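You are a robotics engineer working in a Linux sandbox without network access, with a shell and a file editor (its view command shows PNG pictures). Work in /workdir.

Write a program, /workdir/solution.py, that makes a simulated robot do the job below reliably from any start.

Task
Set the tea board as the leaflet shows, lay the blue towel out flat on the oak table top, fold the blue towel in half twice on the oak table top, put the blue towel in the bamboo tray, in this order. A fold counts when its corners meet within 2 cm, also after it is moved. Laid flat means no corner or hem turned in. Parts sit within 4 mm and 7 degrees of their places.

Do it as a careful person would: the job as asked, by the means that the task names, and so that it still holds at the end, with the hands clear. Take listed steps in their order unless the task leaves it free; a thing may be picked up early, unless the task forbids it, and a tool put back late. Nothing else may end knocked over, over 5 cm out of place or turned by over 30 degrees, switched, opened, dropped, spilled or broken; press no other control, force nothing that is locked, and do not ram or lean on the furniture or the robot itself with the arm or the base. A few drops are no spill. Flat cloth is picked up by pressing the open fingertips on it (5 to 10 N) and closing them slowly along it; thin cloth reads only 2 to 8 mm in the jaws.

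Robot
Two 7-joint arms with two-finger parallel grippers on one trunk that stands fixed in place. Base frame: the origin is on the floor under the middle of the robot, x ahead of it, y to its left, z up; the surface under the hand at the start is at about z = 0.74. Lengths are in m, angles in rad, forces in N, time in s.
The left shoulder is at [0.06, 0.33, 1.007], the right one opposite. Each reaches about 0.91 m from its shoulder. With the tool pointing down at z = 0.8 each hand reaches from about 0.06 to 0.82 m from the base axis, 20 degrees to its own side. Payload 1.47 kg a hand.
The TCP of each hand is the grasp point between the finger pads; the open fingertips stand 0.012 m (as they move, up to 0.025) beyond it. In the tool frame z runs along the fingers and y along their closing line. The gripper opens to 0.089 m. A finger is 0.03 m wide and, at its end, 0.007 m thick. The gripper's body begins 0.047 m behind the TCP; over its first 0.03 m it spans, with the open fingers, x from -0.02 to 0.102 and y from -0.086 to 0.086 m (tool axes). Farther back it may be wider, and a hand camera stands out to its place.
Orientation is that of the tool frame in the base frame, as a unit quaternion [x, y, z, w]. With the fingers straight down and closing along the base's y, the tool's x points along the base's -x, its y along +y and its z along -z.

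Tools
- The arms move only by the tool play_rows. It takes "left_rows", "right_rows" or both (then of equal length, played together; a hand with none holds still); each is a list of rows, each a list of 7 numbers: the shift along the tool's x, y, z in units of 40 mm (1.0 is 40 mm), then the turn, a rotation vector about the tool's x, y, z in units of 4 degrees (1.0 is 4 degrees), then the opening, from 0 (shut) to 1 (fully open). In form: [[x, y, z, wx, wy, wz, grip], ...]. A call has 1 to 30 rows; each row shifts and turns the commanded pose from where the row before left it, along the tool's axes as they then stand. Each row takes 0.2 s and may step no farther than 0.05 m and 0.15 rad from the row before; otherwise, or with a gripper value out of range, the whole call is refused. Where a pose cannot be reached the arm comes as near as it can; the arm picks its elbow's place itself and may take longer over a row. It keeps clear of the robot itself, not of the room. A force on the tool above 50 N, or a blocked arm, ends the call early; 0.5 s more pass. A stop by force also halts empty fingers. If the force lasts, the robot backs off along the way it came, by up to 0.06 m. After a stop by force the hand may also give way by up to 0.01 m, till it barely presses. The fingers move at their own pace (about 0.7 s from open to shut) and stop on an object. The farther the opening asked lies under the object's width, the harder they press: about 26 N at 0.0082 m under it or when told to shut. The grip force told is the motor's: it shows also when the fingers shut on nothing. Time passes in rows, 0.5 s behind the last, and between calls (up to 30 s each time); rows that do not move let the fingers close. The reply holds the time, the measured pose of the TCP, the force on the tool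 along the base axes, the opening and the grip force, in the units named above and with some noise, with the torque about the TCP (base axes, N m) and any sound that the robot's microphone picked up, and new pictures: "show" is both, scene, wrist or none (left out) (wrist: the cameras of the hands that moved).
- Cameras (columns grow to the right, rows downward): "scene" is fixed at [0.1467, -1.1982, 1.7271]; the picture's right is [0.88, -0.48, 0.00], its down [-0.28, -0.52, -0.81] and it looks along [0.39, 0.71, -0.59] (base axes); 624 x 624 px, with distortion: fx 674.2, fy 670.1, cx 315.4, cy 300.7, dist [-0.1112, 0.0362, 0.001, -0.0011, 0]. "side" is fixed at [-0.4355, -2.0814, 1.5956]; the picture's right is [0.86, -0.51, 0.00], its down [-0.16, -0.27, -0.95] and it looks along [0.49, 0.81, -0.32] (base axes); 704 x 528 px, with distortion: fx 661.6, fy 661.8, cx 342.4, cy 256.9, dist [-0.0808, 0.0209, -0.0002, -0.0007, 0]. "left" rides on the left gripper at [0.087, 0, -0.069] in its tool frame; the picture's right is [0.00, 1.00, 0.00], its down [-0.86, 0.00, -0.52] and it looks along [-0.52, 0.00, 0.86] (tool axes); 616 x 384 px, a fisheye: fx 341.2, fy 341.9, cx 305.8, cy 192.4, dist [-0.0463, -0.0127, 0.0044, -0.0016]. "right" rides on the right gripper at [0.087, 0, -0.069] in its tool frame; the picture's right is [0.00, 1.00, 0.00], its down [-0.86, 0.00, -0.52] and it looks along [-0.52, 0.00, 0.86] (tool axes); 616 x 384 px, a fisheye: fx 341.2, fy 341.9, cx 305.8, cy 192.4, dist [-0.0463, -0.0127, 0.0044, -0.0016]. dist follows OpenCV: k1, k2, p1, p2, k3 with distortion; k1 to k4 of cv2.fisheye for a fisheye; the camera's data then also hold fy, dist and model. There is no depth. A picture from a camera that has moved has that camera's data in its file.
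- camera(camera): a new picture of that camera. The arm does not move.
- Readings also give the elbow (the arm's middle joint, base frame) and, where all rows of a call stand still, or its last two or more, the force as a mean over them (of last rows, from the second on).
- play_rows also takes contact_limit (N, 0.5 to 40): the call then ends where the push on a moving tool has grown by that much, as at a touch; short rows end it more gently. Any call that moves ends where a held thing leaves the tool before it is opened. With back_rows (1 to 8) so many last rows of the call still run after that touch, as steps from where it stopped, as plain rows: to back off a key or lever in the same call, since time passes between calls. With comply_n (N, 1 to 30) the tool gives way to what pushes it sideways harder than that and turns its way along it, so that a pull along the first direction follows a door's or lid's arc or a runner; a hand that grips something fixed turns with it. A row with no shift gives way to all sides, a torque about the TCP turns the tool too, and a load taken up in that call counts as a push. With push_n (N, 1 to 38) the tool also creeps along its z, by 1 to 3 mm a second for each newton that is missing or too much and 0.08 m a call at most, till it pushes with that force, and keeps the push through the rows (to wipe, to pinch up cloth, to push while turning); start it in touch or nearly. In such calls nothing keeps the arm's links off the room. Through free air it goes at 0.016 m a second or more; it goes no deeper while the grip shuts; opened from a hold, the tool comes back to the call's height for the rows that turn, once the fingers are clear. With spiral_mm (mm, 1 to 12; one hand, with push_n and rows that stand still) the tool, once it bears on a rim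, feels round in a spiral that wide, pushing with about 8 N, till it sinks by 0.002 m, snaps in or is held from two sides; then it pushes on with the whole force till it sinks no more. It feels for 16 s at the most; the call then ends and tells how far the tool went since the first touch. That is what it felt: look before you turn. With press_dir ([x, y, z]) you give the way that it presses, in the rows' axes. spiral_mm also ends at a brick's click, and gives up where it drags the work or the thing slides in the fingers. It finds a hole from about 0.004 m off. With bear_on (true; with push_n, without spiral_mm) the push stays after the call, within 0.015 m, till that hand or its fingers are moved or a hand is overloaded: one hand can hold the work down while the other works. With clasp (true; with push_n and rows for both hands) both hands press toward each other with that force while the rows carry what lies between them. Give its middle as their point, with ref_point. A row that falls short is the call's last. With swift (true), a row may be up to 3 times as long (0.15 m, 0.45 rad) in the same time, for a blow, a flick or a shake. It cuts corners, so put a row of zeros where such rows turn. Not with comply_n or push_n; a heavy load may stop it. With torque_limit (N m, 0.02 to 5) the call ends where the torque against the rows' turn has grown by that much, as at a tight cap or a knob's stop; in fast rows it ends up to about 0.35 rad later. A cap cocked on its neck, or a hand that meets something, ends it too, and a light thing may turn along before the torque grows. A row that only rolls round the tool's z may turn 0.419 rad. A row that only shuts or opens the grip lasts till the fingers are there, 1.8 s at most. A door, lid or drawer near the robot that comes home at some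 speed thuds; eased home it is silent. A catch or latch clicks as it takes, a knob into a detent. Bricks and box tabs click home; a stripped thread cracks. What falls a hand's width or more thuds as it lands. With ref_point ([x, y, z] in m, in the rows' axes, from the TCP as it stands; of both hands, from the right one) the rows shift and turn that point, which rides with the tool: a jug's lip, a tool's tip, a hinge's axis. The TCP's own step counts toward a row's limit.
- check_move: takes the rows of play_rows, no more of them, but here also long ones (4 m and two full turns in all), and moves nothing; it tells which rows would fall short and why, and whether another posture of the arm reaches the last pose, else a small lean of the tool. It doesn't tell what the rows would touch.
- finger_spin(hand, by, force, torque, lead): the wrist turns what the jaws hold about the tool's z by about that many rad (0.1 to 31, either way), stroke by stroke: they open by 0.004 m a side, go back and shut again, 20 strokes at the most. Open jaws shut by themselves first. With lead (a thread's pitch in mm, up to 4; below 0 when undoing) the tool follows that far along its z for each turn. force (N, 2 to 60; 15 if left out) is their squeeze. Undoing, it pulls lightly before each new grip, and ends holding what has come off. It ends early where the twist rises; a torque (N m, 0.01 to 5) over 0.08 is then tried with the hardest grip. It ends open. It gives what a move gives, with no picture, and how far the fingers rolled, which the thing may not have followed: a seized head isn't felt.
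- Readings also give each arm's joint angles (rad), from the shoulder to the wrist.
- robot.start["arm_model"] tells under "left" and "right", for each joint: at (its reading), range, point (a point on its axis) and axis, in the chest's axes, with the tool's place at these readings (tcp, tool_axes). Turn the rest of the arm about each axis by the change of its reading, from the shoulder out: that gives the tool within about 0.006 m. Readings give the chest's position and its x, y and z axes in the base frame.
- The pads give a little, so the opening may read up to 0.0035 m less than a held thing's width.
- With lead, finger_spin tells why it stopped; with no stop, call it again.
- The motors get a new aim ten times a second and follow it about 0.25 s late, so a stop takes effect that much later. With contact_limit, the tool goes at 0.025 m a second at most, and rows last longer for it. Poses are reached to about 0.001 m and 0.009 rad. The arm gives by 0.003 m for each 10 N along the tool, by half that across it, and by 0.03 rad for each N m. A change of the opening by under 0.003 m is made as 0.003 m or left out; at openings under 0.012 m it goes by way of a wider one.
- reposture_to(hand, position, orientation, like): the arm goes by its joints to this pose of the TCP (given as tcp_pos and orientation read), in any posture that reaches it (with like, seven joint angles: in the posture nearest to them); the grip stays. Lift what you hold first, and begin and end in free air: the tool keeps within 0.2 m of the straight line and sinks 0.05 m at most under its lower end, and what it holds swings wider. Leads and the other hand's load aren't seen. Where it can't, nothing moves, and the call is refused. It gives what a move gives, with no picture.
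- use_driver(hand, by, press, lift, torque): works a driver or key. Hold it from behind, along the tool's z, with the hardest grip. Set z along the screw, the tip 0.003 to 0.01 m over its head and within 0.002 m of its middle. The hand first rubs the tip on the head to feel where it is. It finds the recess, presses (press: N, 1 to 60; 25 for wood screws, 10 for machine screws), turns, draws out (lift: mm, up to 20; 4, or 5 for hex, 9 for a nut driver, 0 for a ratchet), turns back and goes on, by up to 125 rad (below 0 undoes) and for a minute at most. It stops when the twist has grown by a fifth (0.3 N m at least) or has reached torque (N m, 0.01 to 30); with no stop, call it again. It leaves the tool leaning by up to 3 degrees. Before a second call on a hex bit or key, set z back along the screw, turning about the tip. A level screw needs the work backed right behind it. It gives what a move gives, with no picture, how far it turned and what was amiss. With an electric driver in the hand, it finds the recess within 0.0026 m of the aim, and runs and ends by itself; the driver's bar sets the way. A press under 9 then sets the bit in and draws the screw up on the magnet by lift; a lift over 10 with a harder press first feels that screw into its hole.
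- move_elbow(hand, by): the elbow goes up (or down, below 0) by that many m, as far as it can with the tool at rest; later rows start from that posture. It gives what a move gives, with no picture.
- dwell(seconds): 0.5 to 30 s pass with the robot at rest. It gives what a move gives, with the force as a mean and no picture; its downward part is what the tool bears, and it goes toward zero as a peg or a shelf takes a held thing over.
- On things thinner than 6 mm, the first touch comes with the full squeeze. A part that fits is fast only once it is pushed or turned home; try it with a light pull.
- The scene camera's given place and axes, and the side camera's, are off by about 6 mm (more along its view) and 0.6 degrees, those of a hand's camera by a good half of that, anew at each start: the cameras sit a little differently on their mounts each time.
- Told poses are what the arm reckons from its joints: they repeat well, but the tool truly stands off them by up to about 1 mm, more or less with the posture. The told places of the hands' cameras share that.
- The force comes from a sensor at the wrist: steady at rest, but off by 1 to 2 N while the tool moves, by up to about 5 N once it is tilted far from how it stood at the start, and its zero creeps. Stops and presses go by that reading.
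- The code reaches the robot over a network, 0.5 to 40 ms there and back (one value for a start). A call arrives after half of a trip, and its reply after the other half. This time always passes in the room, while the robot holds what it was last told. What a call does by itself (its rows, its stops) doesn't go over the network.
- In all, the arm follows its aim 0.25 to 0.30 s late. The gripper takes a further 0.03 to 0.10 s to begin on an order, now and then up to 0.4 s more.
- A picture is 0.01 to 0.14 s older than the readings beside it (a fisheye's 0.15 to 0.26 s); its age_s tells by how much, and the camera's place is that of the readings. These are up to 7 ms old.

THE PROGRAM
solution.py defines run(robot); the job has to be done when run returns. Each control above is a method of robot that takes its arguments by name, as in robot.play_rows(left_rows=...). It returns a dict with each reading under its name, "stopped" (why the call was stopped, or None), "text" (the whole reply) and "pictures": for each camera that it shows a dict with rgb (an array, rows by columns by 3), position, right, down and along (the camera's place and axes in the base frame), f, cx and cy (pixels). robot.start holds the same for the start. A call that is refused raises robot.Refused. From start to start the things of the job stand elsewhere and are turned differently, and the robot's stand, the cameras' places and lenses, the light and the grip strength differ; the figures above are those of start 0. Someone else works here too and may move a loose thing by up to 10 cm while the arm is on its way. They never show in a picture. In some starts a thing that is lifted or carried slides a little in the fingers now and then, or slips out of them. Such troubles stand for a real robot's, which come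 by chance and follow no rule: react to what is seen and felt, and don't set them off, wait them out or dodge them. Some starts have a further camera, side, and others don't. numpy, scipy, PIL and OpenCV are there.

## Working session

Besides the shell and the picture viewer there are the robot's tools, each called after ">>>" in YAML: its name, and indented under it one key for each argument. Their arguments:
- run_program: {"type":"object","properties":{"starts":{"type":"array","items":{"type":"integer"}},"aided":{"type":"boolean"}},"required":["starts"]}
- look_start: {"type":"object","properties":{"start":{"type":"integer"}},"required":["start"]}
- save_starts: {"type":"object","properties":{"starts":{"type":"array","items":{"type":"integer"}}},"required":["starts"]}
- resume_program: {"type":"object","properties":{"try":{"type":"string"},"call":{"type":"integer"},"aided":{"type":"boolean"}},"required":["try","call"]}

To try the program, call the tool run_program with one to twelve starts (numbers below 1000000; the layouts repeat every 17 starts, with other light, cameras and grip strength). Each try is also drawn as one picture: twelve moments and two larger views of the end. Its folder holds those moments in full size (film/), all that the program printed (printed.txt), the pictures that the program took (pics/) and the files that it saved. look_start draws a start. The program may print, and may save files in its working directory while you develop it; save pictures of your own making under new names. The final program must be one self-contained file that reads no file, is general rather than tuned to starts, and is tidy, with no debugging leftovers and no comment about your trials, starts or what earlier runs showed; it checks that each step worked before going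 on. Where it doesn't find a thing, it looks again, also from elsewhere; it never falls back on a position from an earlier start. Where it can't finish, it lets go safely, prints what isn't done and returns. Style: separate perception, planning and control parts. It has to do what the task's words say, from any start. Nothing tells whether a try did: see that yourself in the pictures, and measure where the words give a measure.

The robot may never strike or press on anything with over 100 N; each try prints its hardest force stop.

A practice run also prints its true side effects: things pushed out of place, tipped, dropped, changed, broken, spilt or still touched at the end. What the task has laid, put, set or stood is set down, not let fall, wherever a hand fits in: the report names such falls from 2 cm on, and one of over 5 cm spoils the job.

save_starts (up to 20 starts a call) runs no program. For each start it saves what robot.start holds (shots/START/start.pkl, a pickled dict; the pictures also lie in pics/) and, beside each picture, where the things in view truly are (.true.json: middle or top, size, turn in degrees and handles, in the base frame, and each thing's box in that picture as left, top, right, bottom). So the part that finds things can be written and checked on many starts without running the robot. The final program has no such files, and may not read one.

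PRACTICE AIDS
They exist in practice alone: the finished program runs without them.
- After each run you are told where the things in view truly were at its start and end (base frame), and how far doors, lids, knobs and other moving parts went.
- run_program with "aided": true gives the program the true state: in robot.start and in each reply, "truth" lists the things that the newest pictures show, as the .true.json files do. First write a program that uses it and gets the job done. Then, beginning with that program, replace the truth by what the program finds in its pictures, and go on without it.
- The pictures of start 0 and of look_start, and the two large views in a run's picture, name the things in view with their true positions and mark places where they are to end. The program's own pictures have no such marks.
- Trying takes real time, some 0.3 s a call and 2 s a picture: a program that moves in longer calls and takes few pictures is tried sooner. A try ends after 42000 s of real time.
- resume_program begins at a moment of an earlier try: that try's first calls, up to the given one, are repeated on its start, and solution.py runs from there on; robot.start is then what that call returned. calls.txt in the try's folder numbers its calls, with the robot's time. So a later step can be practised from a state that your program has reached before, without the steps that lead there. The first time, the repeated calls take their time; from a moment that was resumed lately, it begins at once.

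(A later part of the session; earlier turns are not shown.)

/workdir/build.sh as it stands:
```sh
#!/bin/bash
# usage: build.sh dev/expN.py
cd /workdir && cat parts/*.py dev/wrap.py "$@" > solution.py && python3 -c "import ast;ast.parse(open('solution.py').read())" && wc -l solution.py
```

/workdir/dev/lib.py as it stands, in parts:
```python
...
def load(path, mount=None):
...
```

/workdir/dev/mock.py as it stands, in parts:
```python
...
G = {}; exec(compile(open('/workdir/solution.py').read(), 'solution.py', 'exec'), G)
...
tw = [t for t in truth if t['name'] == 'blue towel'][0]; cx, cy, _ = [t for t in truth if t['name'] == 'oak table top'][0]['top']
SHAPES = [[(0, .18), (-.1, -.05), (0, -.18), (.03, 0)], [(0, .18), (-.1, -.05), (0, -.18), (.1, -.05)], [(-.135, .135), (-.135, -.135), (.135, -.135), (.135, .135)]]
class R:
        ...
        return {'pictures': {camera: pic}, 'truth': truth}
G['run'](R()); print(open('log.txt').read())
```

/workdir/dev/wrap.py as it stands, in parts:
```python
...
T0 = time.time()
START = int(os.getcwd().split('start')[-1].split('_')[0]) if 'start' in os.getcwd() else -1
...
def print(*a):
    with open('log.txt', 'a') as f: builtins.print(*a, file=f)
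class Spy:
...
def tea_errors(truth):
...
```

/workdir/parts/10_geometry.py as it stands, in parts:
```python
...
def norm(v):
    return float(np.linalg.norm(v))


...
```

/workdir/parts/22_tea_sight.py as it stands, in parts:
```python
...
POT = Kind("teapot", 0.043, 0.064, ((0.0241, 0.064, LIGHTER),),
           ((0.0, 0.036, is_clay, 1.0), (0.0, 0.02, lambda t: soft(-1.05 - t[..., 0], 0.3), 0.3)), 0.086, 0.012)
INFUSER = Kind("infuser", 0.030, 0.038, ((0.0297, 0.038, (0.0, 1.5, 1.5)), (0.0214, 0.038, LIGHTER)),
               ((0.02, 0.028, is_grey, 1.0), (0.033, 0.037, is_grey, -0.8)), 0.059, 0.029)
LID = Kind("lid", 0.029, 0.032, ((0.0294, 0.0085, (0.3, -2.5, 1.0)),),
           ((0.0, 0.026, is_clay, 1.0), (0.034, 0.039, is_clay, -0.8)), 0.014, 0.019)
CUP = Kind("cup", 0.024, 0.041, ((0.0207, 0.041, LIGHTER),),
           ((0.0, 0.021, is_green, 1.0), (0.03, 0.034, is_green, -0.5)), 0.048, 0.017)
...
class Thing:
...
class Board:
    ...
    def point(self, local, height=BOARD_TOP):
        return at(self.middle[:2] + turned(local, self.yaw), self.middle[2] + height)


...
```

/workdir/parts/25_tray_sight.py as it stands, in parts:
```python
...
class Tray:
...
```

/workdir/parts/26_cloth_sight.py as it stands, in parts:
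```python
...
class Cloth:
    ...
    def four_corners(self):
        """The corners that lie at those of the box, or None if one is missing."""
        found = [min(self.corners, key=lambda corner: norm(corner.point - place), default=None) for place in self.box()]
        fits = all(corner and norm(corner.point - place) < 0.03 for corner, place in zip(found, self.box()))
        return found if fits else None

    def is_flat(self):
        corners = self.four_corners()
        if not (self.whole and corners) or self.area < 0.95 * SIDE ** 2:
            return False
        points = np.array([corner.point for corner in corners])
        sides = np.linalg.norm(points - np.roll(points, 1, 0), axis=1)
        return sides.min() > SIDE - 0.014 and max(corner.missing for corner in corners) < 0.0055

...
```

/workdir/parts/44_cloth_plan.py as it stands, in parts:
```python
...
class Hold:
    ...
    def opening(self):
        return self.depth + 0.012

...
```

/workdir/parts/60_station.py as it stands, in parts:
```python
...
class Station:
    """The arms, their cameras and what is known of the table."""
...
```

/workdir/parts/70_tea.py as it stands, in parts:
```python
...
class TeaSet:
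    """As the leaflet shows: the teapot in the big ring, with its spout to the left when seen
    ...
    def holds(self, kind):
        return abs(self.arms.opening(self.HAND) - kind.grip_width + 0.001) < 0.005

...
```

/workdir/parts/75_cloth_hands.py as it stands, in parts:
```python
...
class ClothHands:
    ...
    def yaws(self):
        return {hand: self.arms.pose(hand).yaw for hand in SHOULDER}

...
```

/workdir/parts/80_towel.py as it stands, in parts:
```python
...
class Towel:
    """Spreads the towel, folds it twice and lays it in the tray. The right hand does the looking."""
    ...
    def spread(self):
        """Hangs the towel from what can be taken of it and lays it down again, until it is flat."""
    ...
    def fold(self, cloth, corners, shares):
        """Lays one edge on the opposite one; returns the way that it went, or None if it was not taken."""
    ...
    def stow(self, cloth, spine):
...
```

View /tmp/a.png

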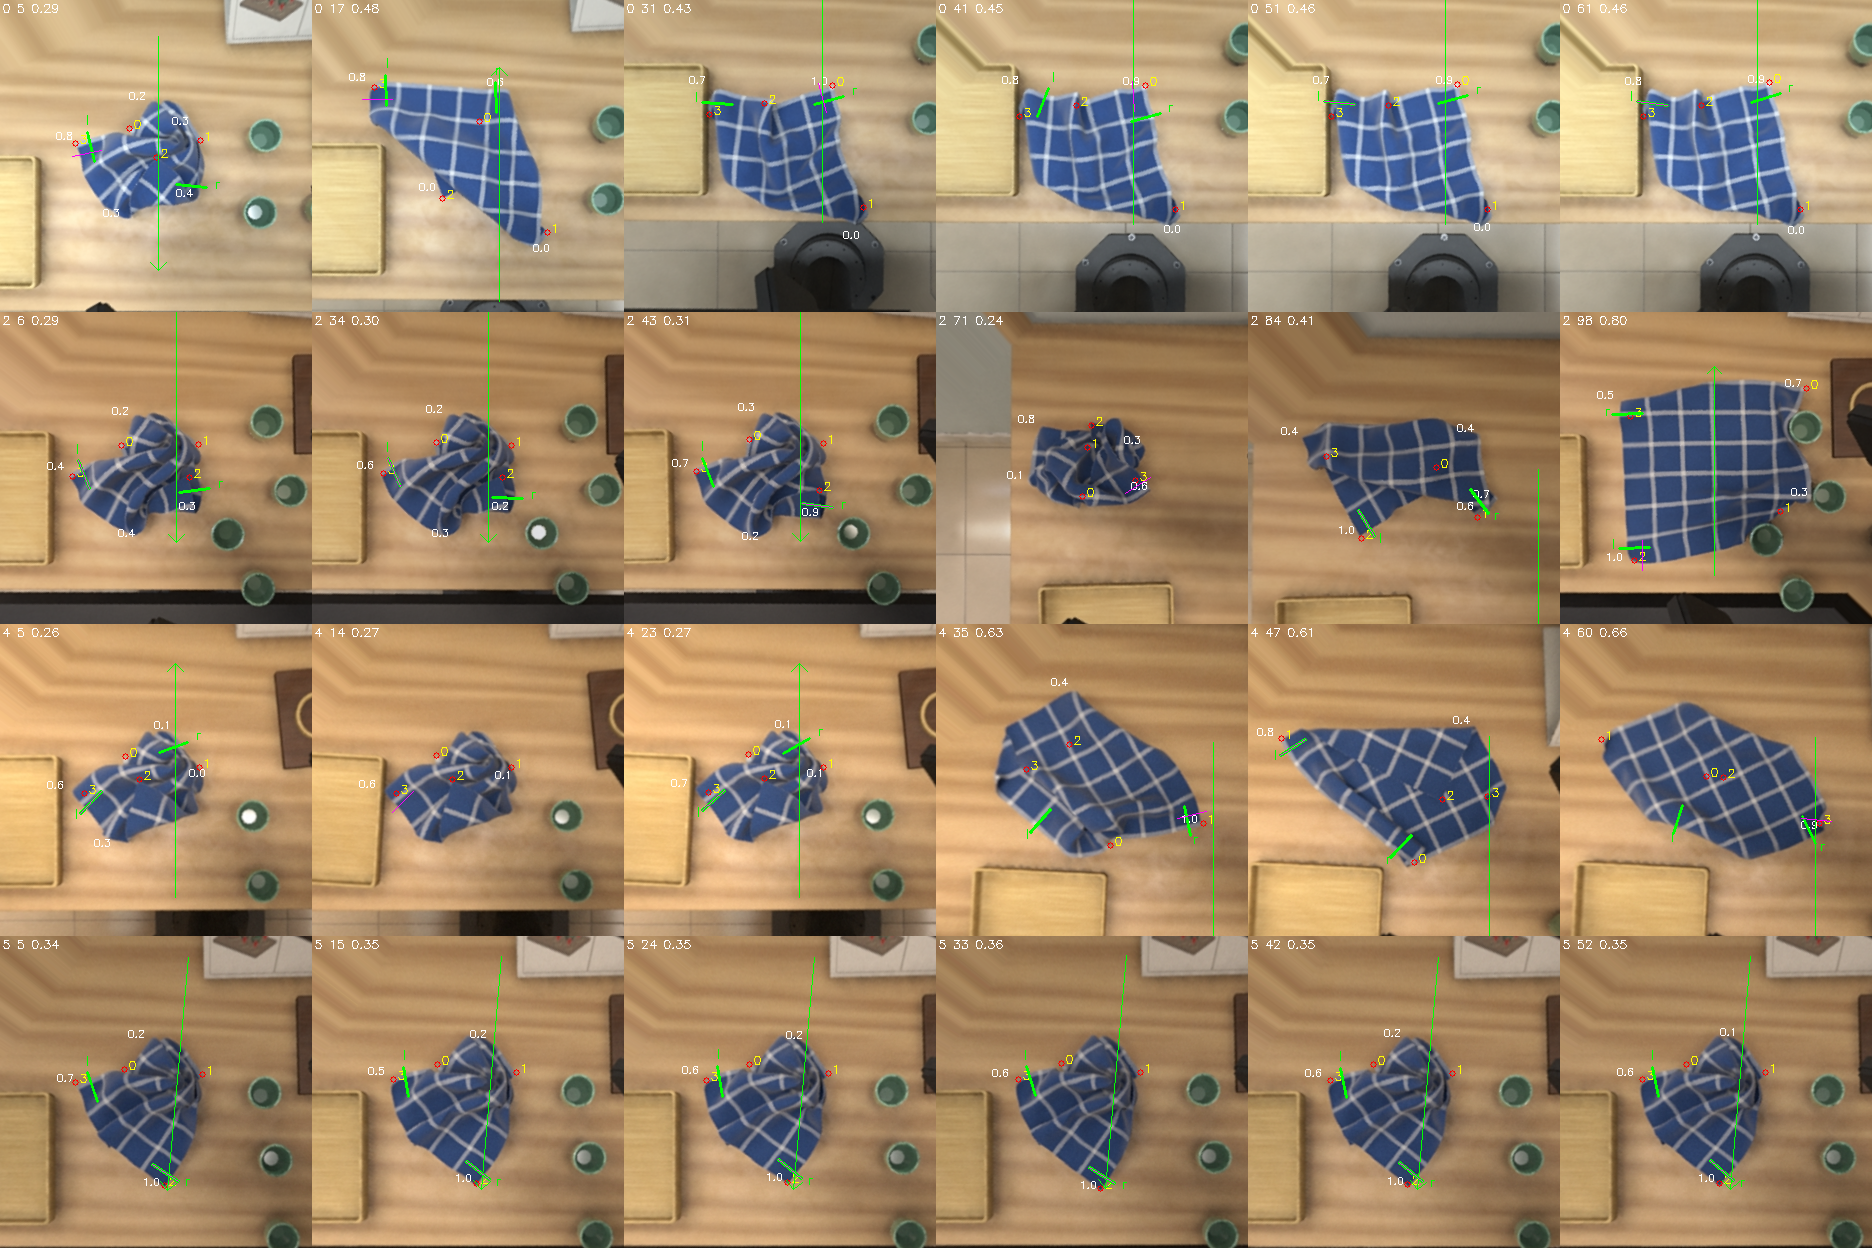

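```bash
cd /workdir; cat >> dev/wrap.py <<'E'
def save_state(towel, spy):
    st, tea = towel.station, towel.tea
    os.makedirs('state', exist_ok=True)
    pickle.dump({'mounts': st.mounts, 'top': st.table.top, 'seen': st.table.seen, 'yaw': dict(st.arms.yaw), 'grip': dict(st.arms.grip), 'board': (tea.board.middle, tea.board.yaw),
                 'placed': [(t.kind.name, t.foot, t.spout) for t in tea.placed], 'tray': towel.tray and (towel.tray.middle, towel.tray.yaw), 'place': towel.place,
                 'last': {k: v for k, v in spy.last.items() if k not in ('pictures', 'truth')}}, open('state/%d.pkl' % spy.n, 'wb'))
def load_state(path, spy):
    d = pickle.load(open(path, 'rb')); spy.start = spy.last = {**d['last'], **{k: v for k, v in spy.start.items() if k != 'stopped'}}
    st = Station(spy); spy.station = st; tea = TeaSet(st)
    st.mounts = d['mounts']; st.table.top, st.table.seen = d['top'], d['seen']; st.arms.yaw, st.arms.grip = d['yaw'], d['grip']
    tea.board = Board(*d['board']); tea.placed = [Thing({k.name: k for k in (POT, INFUSER, LID, CUP)}[n], f, 1.0, s) for n, f, s in d['placed']]
    towel = Towel(st, tea); towel.tray = d['tray'] and Tray(*d['tray']); towel.place = d['place']
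    return st, tea, towel
def towel_text(spy):
    t = spy.towel()
    if not t: return 'no truth'
    C = np.array(t['own_corners']); d = lambda i, j: 1000 * norm(C[i] - C[j])
    return 'open %.2f top %.3f  d01 %.0f d12 %.0f d23 %.0f d30 %.0f d02 %.0f d13 %.0f %s' % (t['lies_open'], t['top_z'], d(0, 1), d(1, 2), d(2, 3), d(3, 0), d(0, 2), d(1, 3), C.round(3).tolist())
def watch(towel, spy):
    look, take = towel.look, towel.take
    def looked():
        c = look(); save_state(towel, spy); b = c.box()
        print('LOOK call %d t %.0f real %.0f area %.4f whole %d flat %d box %.3f x %.3f |' % (spy.n, spy.last['time'], time.time() - T0, c.area, c.whole, c.is_flat(), norm(b[1] - b[0]), norm(b[2] - b[1])), towel_text(spy))
        return c
    def taken(grasp, cloth, leeway):
        ok = take(grasp, cloth, leeway)
        print('  TAKE', ok, 'turn %.2f merit %.3f' % (grasp.turn, grasp.merit), {h: (k.point.round(3).tolist(), round(math.degrees(k.inward)), round(grasp.yaws[h], 2), towel.arms.opening(h)) for h, k in grasp.holds.items()})
        return ok
    towel.look, towel.take = looked, taken
E
cat > dev/exp7.py <<'E'
def run(robot):
    spy = Spy(robot); st = Station(spy); spy.station = st
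    tea = TeaSet(st)
    try:
        if 'mock' in os.getcwd(): MOCK_TEA(tea)
        else: tea.run()
        print('RESULT', tea_errors(spy.truth), 'real', time.time() - T0)
        spy.cloth = True
        towel = Towel(st, tea); watch(towel, spy)
        towel.SPREADS = 8
        k = START // 17
        towel.LEAN, towel.WIPE, towel.SHORT = [(0.5, 0.05, 0.025), (0.0, 0.0, 0.025), (0.5, 0.0, 0.025), (0.0, 0.05, 0.025)][k % 4]
        print('variant', towel.LEAN, towel.WIPE, towel.SHORT)
        cloth = towel.spread()
        for _ in range(3):
            four = cloth.four_corners()
            way = towel.fold(cloth, np.array([c.point for c in four]) if four else cloth.box(), (0.06, 0.94))
            cloth = towel.look()
            if way is not None: break
        print('FOLD1', way, towel_text(spy))
        for _ in range(3):
            way = towel.fold(cloth, cloth.box(), (0.5,))
            cloth = towel.look()
            if way is not None: break
        print('FOLD2', way, towel_text(spy))
        for _ in range(3):
            ok = towel.stow(cloth, -way)
            cloth = towel.look()
            if ok: break
        print('STOWED', towel_text(spy))
    except Exception as e:
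        print(traceback.format_exc()); builtins.print('FAILED', repr(e))
    print('real', time.time() - T0)
E
python3 - <<'E'
p='/workdir/dev/mock.py'; s=open(p).read()
s=s.replace("G['run'](R())","""def mock_tea(tea):
    b = [t for t in truth if t['name'] == 'tea board'][0]
    tea.board = B = G['Board'](G['at'](b['centre'][:2], 0.74), np.radians(b['yaw']))
    tea.placed = [G['Thing'](G['POT'], B.point(G['POT_SEAT']), 1, B.yaw + np.pi / 2)] + [G['Thing'](G['CUP'], B.point(c)) for c in G['CUP_SEATS']]
    M = G['MAP_GRID']; tea.station.table.top = (abs(M[..., 0] - cx) < .32) & (abs(M[..., 1] - cy) < .505)
    tea.station.table.add = lambda *a: None
G['MOCK_TEA'] = mock_tea
G['find_tray'] = lambda *a: G['Tray'](np.array([cx - .185, cy + .35]), 0.0, 1.0)
G['fit_tray'] = lambda *a: G['Tray'](np.array([cx - .185, cy + .35]), 0.0, 1.0)
G['run'](R())""")
s=s.replace("(-.135, .135), (-.135, -.135), (.135, -.135), (.135, .135)","(-.146, .146), (-.146, -.146), (.146, -.146), (.146, .146)").replace(".067",".073")
open(p,'w').write(s)
E
./build.sh dev/exp7.py && for s in 4 0 2; do python3 dev/mock.py $s | cut -c1-220; done
```

```text
1961 solution.py
RESULT pot 302.6 z0.740 t0 yaw68 | ser 266.2 z0.740 t0 | lid 196.5 z0.740 t0 | cup 300.2 z0.740 t0 | cup 241.4 z0.740 t0 | cup 217.9 z0.740 t0 | cup 138.2 z0.740 t0 real 0.006508350372314453
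variant 0.5 0.05 0.025
LOOK call 2 t 5 real 0 area 0.0198 whole 1 flat 0 box 0.150 x 0.150 | open 0.50 top 0.798  d01 0 d12 0 d23 120 d30 120 d02 0 d13 120 [[0.415, 0.1, 0.741], [0.415, 0.1, 0.741], [0.415, 0.1, 0.741], [0.415, 0.22, 0.741]]
  TAKE True turn -2.25 merit 0.030 {'right': ([0.401, 0.207], -45, np.float64(-2.36), 0.002)}
LOOK call 13 t 30 real 2 area 0.0369 whole 1 flat 0 box 0.188 x 0.333 | open 0.50 top 0.798  d01 180 d12 180 d23 180 d30 180 d02 0 d13 360 [[0.415, 0.1, 0.741], [0.307, -0.044, 0.741], [0.415, 0.1, 0.741], [0.523, 0.244,
  TAKE True turn 1.01 merit 0.019 {'right': ([0.303, 0.105], -57, np.float64(-2.56), 0.002), 'left': ([0.507, 0.234], -57, np.float64(3.71), 0.002)}
LOOK call 27 t 57 real 2 area 0.0607 whole 1 flat 0 box 0.295 x 0.206 | open 0.50 top 0.798  d01 292 d12 178 d23 0 d30 178 d02 178 d13 178 [[0.313, 0.246, 0.741], [0.313, -0.046, 0.741], [0.415, 0.1, 0.741], [0.415, 0.1,
  TAKE True turn 0.00 merit 0.030 {'right': ([0.313, -0.026], 0, np.float64(-1.57), 0.002), 'left': ([0.313, 0.226], 0, np.float64(4.71), 0.002)}
LOOK call 41 t 80 real 3 area 0.0866 whole 1 flat 1 box 0.296 x 0.295 | open 1.00 top 0.798  d01 292 d12 292 d23 292 d30 292 d02 413 d13 413 [[0.269, 0.246, 0.741], [0.269, -0.046, 0.741], [0.561, -0.046, 0.741], [0.561,
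  TAKE True turn 0.00 merit 0.033 {'right': ([0.562, -0.027], 180, np.float64(-1.57), 0.002), 'left': ([0.562, 0.23], 180, np.float64(4.71), 0.002)}
LOOK call 53 t 98 real 3 area 0.0436 whole 1 flat 0 box 0.294 x 0.147 | open 0.50 top 0.798  d01 292 d12 0 d23 292 d30 0 d02 292 d13 292 [[0.269, 0.246, 0.741], [0.269, -0.046, 0.741], [0.269, -0.046, 0.741], [0.269, 0.2
FOLD1 [-1.    -0.006] open 0.50 top 0.798  d01 292 d12 0 d23 292 d30 0 d02 292 d13 292 [[0.269, 0.246, 0.741], [0.269, -0.046, 0.741], [0.269, -0.046, 0.741], [0.269, 0.246, 0.741]]
  TAKE True turn 0.00 merit 0.026 {'left': ([0.342, -0.047], 90, np.float64(3.14), 0.002)}
LOOK call 63 t 116 real 3 area 0.0219 whole 1 flat 0 box 0.148 x 0.147 | open 0.50 top 0.798  d01 0 d12 0 d23 0 d30 0 d02 0 d13 0 [[0.269, 0.246, 0.741], [0.269, 0.246, 0.741], [0.269, 0.246, 0.741], [0.269, 0.246, 0.741
FOLD2 [0. 1.] open 0.50 top 0.798  d01 0 d12 0 d23 0 d30 0 d02 0 d13 0 [[0.269, 0.246, 0.741], [0.269, 0.246, 0.741], [0.269, 0.246, 0.741], [0.269, 0.246, 0.741]]
  TAKE True turn 0.00 merit 0.030 {'left': ([0.342, 0.099], 90, np.float64(3.14), 0.002)}
LOOK call 74 t 138 real 3 area 0.0219 whole 1 flat 0 box 0.148 x 0.147 | open 0.50 top 0.798  d01 0 d12 0 d23 0 d30 0 d02 0 d13 0 [[0.269, 0.246, 0.741], [0.269, 0.246, 0.741], [0.269, 0.246, 0.741], [0.269, 0.246, 0.741
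STOWED open 0.50 top 0.798  d01 0 d12 0 d23 0 d30 0 d02 0 d13 0 [[0.269, 0.246, 0.741], [0.269, 0.246, 0.741], [0.269, 0.246, 0.741], [0.269, 0.246, 0.741]]
real 3.3062057495117188

RESULT pot 221.5 z0.740 t0 yaw-91 | ser 268.8 z0.740 t0 | lid 165.5 z0.740 t0 | cup 279.2 z0.740 t0 | cup 254.3 z0.740 t0 | cup 240.6 z0.740 t0 | cup 195.4 z0.740 t0 real 0.006665706634521484
variant 0.5 0.05 0.025
LOOK call 4 t 7 real 0 area 0.0198 whole 1 flat 0 box 0.150 x 0.150 | open 0.50 top 0.800  d01 0 d12 0 d23 120 d30 120 d02 0 d13 120 [[0.515, 0.0, 0.741], [0.515, 0.0, 0.741], [0.515, 0.0, 0.741], [0.515, 0.12, 0.741]]
  TAKE True turn -0.68 merit 0.030 {'right': ([0.501, 0.107], -45, np.float64(-2.36), 0.002)}
LOOK call 15 t 28 real 1 area 0.0369 whole 1 flat 0 box 0.187 x 0.334 | open 0.50 top 0.800  d01 180 d12 180 d23 180 d30 180 d02 0 d13 360 [[0.515, 0.0, 0.741], [0.407, -0.144, 0.741], [0.515, 0.0, 0.741], [0.623, 0.144,
  TAKE True turn 0.51 merit 0.028 {'right': ([0.403, -0.125], 7, np.float64(-1.45), 0.002), 'left': ([0.517, 0.078], -58, np.float64(3.69), 0.002)}
LOOK call 29 t 56 real 2 area 0.0609 whole 1 flat 0 box 0.294 x 0.206 | open 0.50 top 0.800  d01 292 d12 178 d23 0 d30 178 d02 178 d13 178 [[0.413, 0.146, 0.741], [0.413, -0.146, 0.741], [0.515, 0.0, 0.741], [0.515, 0.0,
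  TAKE True turn 0.00 merit 0.029 {'right': ([0.413, -0.127], -1, np.float64(-1.58), 0.002), 'left': ([0.413, 0.128], 0, np.float64(4.71), 0.002)}
LOOK call 43 t 80 real 3 area 0.0866 whole 1 flat 1 box 0.295 x 0.294 | open 1.00 top 0.800  d01 292 d12 292 d23 292 d30 292 d02 413 d13 413 [[0.369, 0.146, 0.741], [0.369, -0.146, 0.741], [0.661, -0.146, 0.741], [0.661,
  TAKE True turn 0.00 merit 0.032 {'right': ([0.661, -0.128], -180, np.float64(-1.57), 0.002), 'left': ([0.661, 0.128], -180, np.float64(4.71), 0.002)}
LOOK call 55 t 98 real 3 area 0.0435 whole 1 flat 0 box 0.294 x 0.148 | open 0.50 top 0.800  d01 292 d12 0 d23 292 d30 0 d02 292 d13 292 [[0.369, 0.146, 0.741], [0.369, -0.146, 0.741], [0.369, -0.146, 0.741], [0.369, 0.1
FOLD1 [-1.      0.0016] open 0.50 top 0.800  d01 292 d12 0 d23 292 d30 0 d02 292 d13 292 [[0.369, 0.146, 0.741], [0.369, -0.146, 0.741], [0.369, -0.146, 0.741], [0.369, 0.146, 0.741]]
  TAKE True turn 0.00 merit 0.026 {'left': ([0.442, -0.147], 90, np.float64(3.14), 0.002)}
LOOK call 65 t 116 real 3 area 0.0220 whole 1 flat 0 box 0.148 x 0.148 | open 0.50 top 0.800  d01 0 d12 0 d23 0 d30 0 d02 0 d13 0 [[0.369, 0.146, 0.741], [0.369, 0.146, 0.741], [0.369, 0.146, 0.741], [0.369, 0.146, 0.741
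FOLD2 [0. 1.] open 0.50 top 0.800  d01 0 d12 0 d23 0 d30 0 d02 0 d13 0 [[0.369, 0.146, 0.741], [0.369, 0.146, 0.741], [0.369, 0.146, 0.741], [0.369, 0.146, 0.741]]
  TAKE True turn 0.00 merit 0.030 {'left': ([0.443, -0.001], 90, np.float64(3.14), 0.002)}
LOOK call 78 t 139 real 3 area 0.0219 whole 1 flat 0 box 0.147 x 0.147 | open 0.50 top 0.800  d01 0 d12 0 d23 0 d30 0 d02 0 d13 0 [[0.369, 0.146, 0.741], [0.369, 0.146, 0.741], [0.369, 0.146, 0.741], [0.369, 0.146, 0.741
STOWED open 0.50 top 0.800  d01 0 d12 0 d23 0 d30 0 d02 0 d13 0 [[0.369, 0.146, 0.741], [0.369, 0.146, 0.741], [0.369, 0.146, 0.741], [0.369, 0.146, 0.741]]
real 3.4879469871520996

RESULT pot 301.1 z0.740 t0 yaw35 | ser 209.0 z0.740 t0 | lid 209.3 z0.740 t0 | cup 328.3 z0.740 t0 | cup 203.2 z0.740 t0 | cup 309.7 z0.740 t0 | cup 197.7 z0.740 t0 real 0.006432771682739258
variant 0.5 0.05 0.025
LOOK call 2 t 5 real 0 area 0.0198 whole 1 flat 0 box 0.150 x 0.149 | open 0.50 top 0.798  d01 0 d12 0 d23 120 d30 120 d02 0 d13 120 [[0.365, 0.05, 0.741], [0.365, 0.05, 0.741], [0.365, 0.05, 0.741], [0.365, 0.17, 0.741]
  TAKE True turn -0.94 merit 0.030 {'right': ([0.351, 0.157], -46, np.float64(-2.37), 0.002)}
LOOK call 13 t 27 real 1 area 0.0369 whole 1 flat 0 box 0.187 x 0.332 | open 0.50 top 0.798  d01 180 d12 180 d23 180 d30 180 d02 0 d13 360 [[0.365, 0.05, 0.741], [0.257, -0.094, 0.741], [0.365, 0.05, 0.741], [0.473, 0.19
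  TAKE True turn 0.51 merit 0.028 {'right': ([0.253, -0.075], 10, np.float64(-1.4), 0.002), 'left': ([0.365, 0.127], -56, np.float64(3.73), 0.002)}
LOOK call 27 t 55 real 2 area 0.0608 whole 1 flat 0 box 0.294 x 0.207 | open 0.50 top 0.798  d01 292 d12 178 d23 0 d30 178 d02 178 d13 178 [[0.263, 0.196, 0.741], [0.263, -0.096, 0.741], [0.365, 0.05, 0.741], [0.365, 0.0
  TAKE True turn 0.00 merit 0.029 {'right': ([0.467, -0.077], 180, np.float64(-1.57), 0.002), 'left': ([0.467, 0.177], -180, np.float64(4.71), 0.002)}
LOOK call 42 t 78 real 3 area 0.0867 whole 1 flat 1 box 0.294 x 0.294 | open 1.00 top 0.798  d01 292 d12 292 d23 292 d30 292 d02 413 d13 413 [[0.219, 0.196, 0.741], [0.219, -0.096, 0.741], [0.511, -0.096, 0.741], [0.511,
  TAKE True turn 0.00 merit 0.033 {'right': ([0.511, -0.078], 180, np.float64(-1.57), 0.002), 'left': ([0.512, 0.179], 180, np.float64(4.71), 0.002)}
LOOK call 55 t 96 real 3 area 0.0436 whole 1 flat 0 box 0.294 x 0.148 | open 0.50 top 0.798  d01 292 d12 0 d23 292 d30 0 d02 292 d13 292 [[0.219, 0.196, 0.741], [0.219, -0.096, 0.741], [0.219, -0.096, 0.741], [0.219, 0.1
FOLD1 [-1.     -0.0035] open 0.50 top 0.798  d01 292 d12 0 d23 292 d30 0 d02 292 d13 292 [[0.219, 0.196, 0.741], [0.219, -0.096, 0.741], [0.219, -0.096, 0.741], [0.219, 0.196, 0.741]]
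  TAKE True turn 0.00 merit 0.026 {'left': ([0.292, -0.097], 90, np.float64(3.14), 0.002)}
LOOK call 66 t 113 real 3 area 0.0220 whole 1 flat 0 box 0.148 x 0.147 | open 0.50 top 0.798  d01 0 d12 0 d23 0 d30 0 d02 0 d13 0 [[0.219, 0.196, 0.741], [0.219, 0.196, 0.741], [0.219, 0.196, 0.741], [0.219, 0.196, 0.741
FOLD2 [-0.  1.] open 0.50 top 0.798  d01 0 d12 0 d23 0 d30 0 d02 0 d13 0 [[0.219, 0.196, 0.741], [0.219, 0.196, 0.741], [0.219, 0.196, 0.741], [0.219, 0.196, 0.741]]
  TAKE True turn 0.00 merit 0.030 {'left': ([0.292, 0.049], 90, np.float64(3.14), 0.002)}
LOOK call 78 t 135 real 3 area 0.0219 whole 1 flat 0 box 0.148 x 0.148 | open 0.50 top 0.798  d01 0 d12 0 d23 0 d30 0 d02 0 d13 0 [[0.219, 0.196, 0.741], [0.219, 0.196, 0.741], [0.219, 0.196, 0.741], [0.219, 0.196, 0.741
STOWED open 0.50 top 0.798  d01 0 d12 0 d23 0 d30 0 d02 0 d13 0 [[0.219, 0.196, 0.741], [0.219, 0.196, 0.741], [0.219, 0.196, 0.741], [0.219, 0.196, 0.741]]
real 3.31825590133667
```

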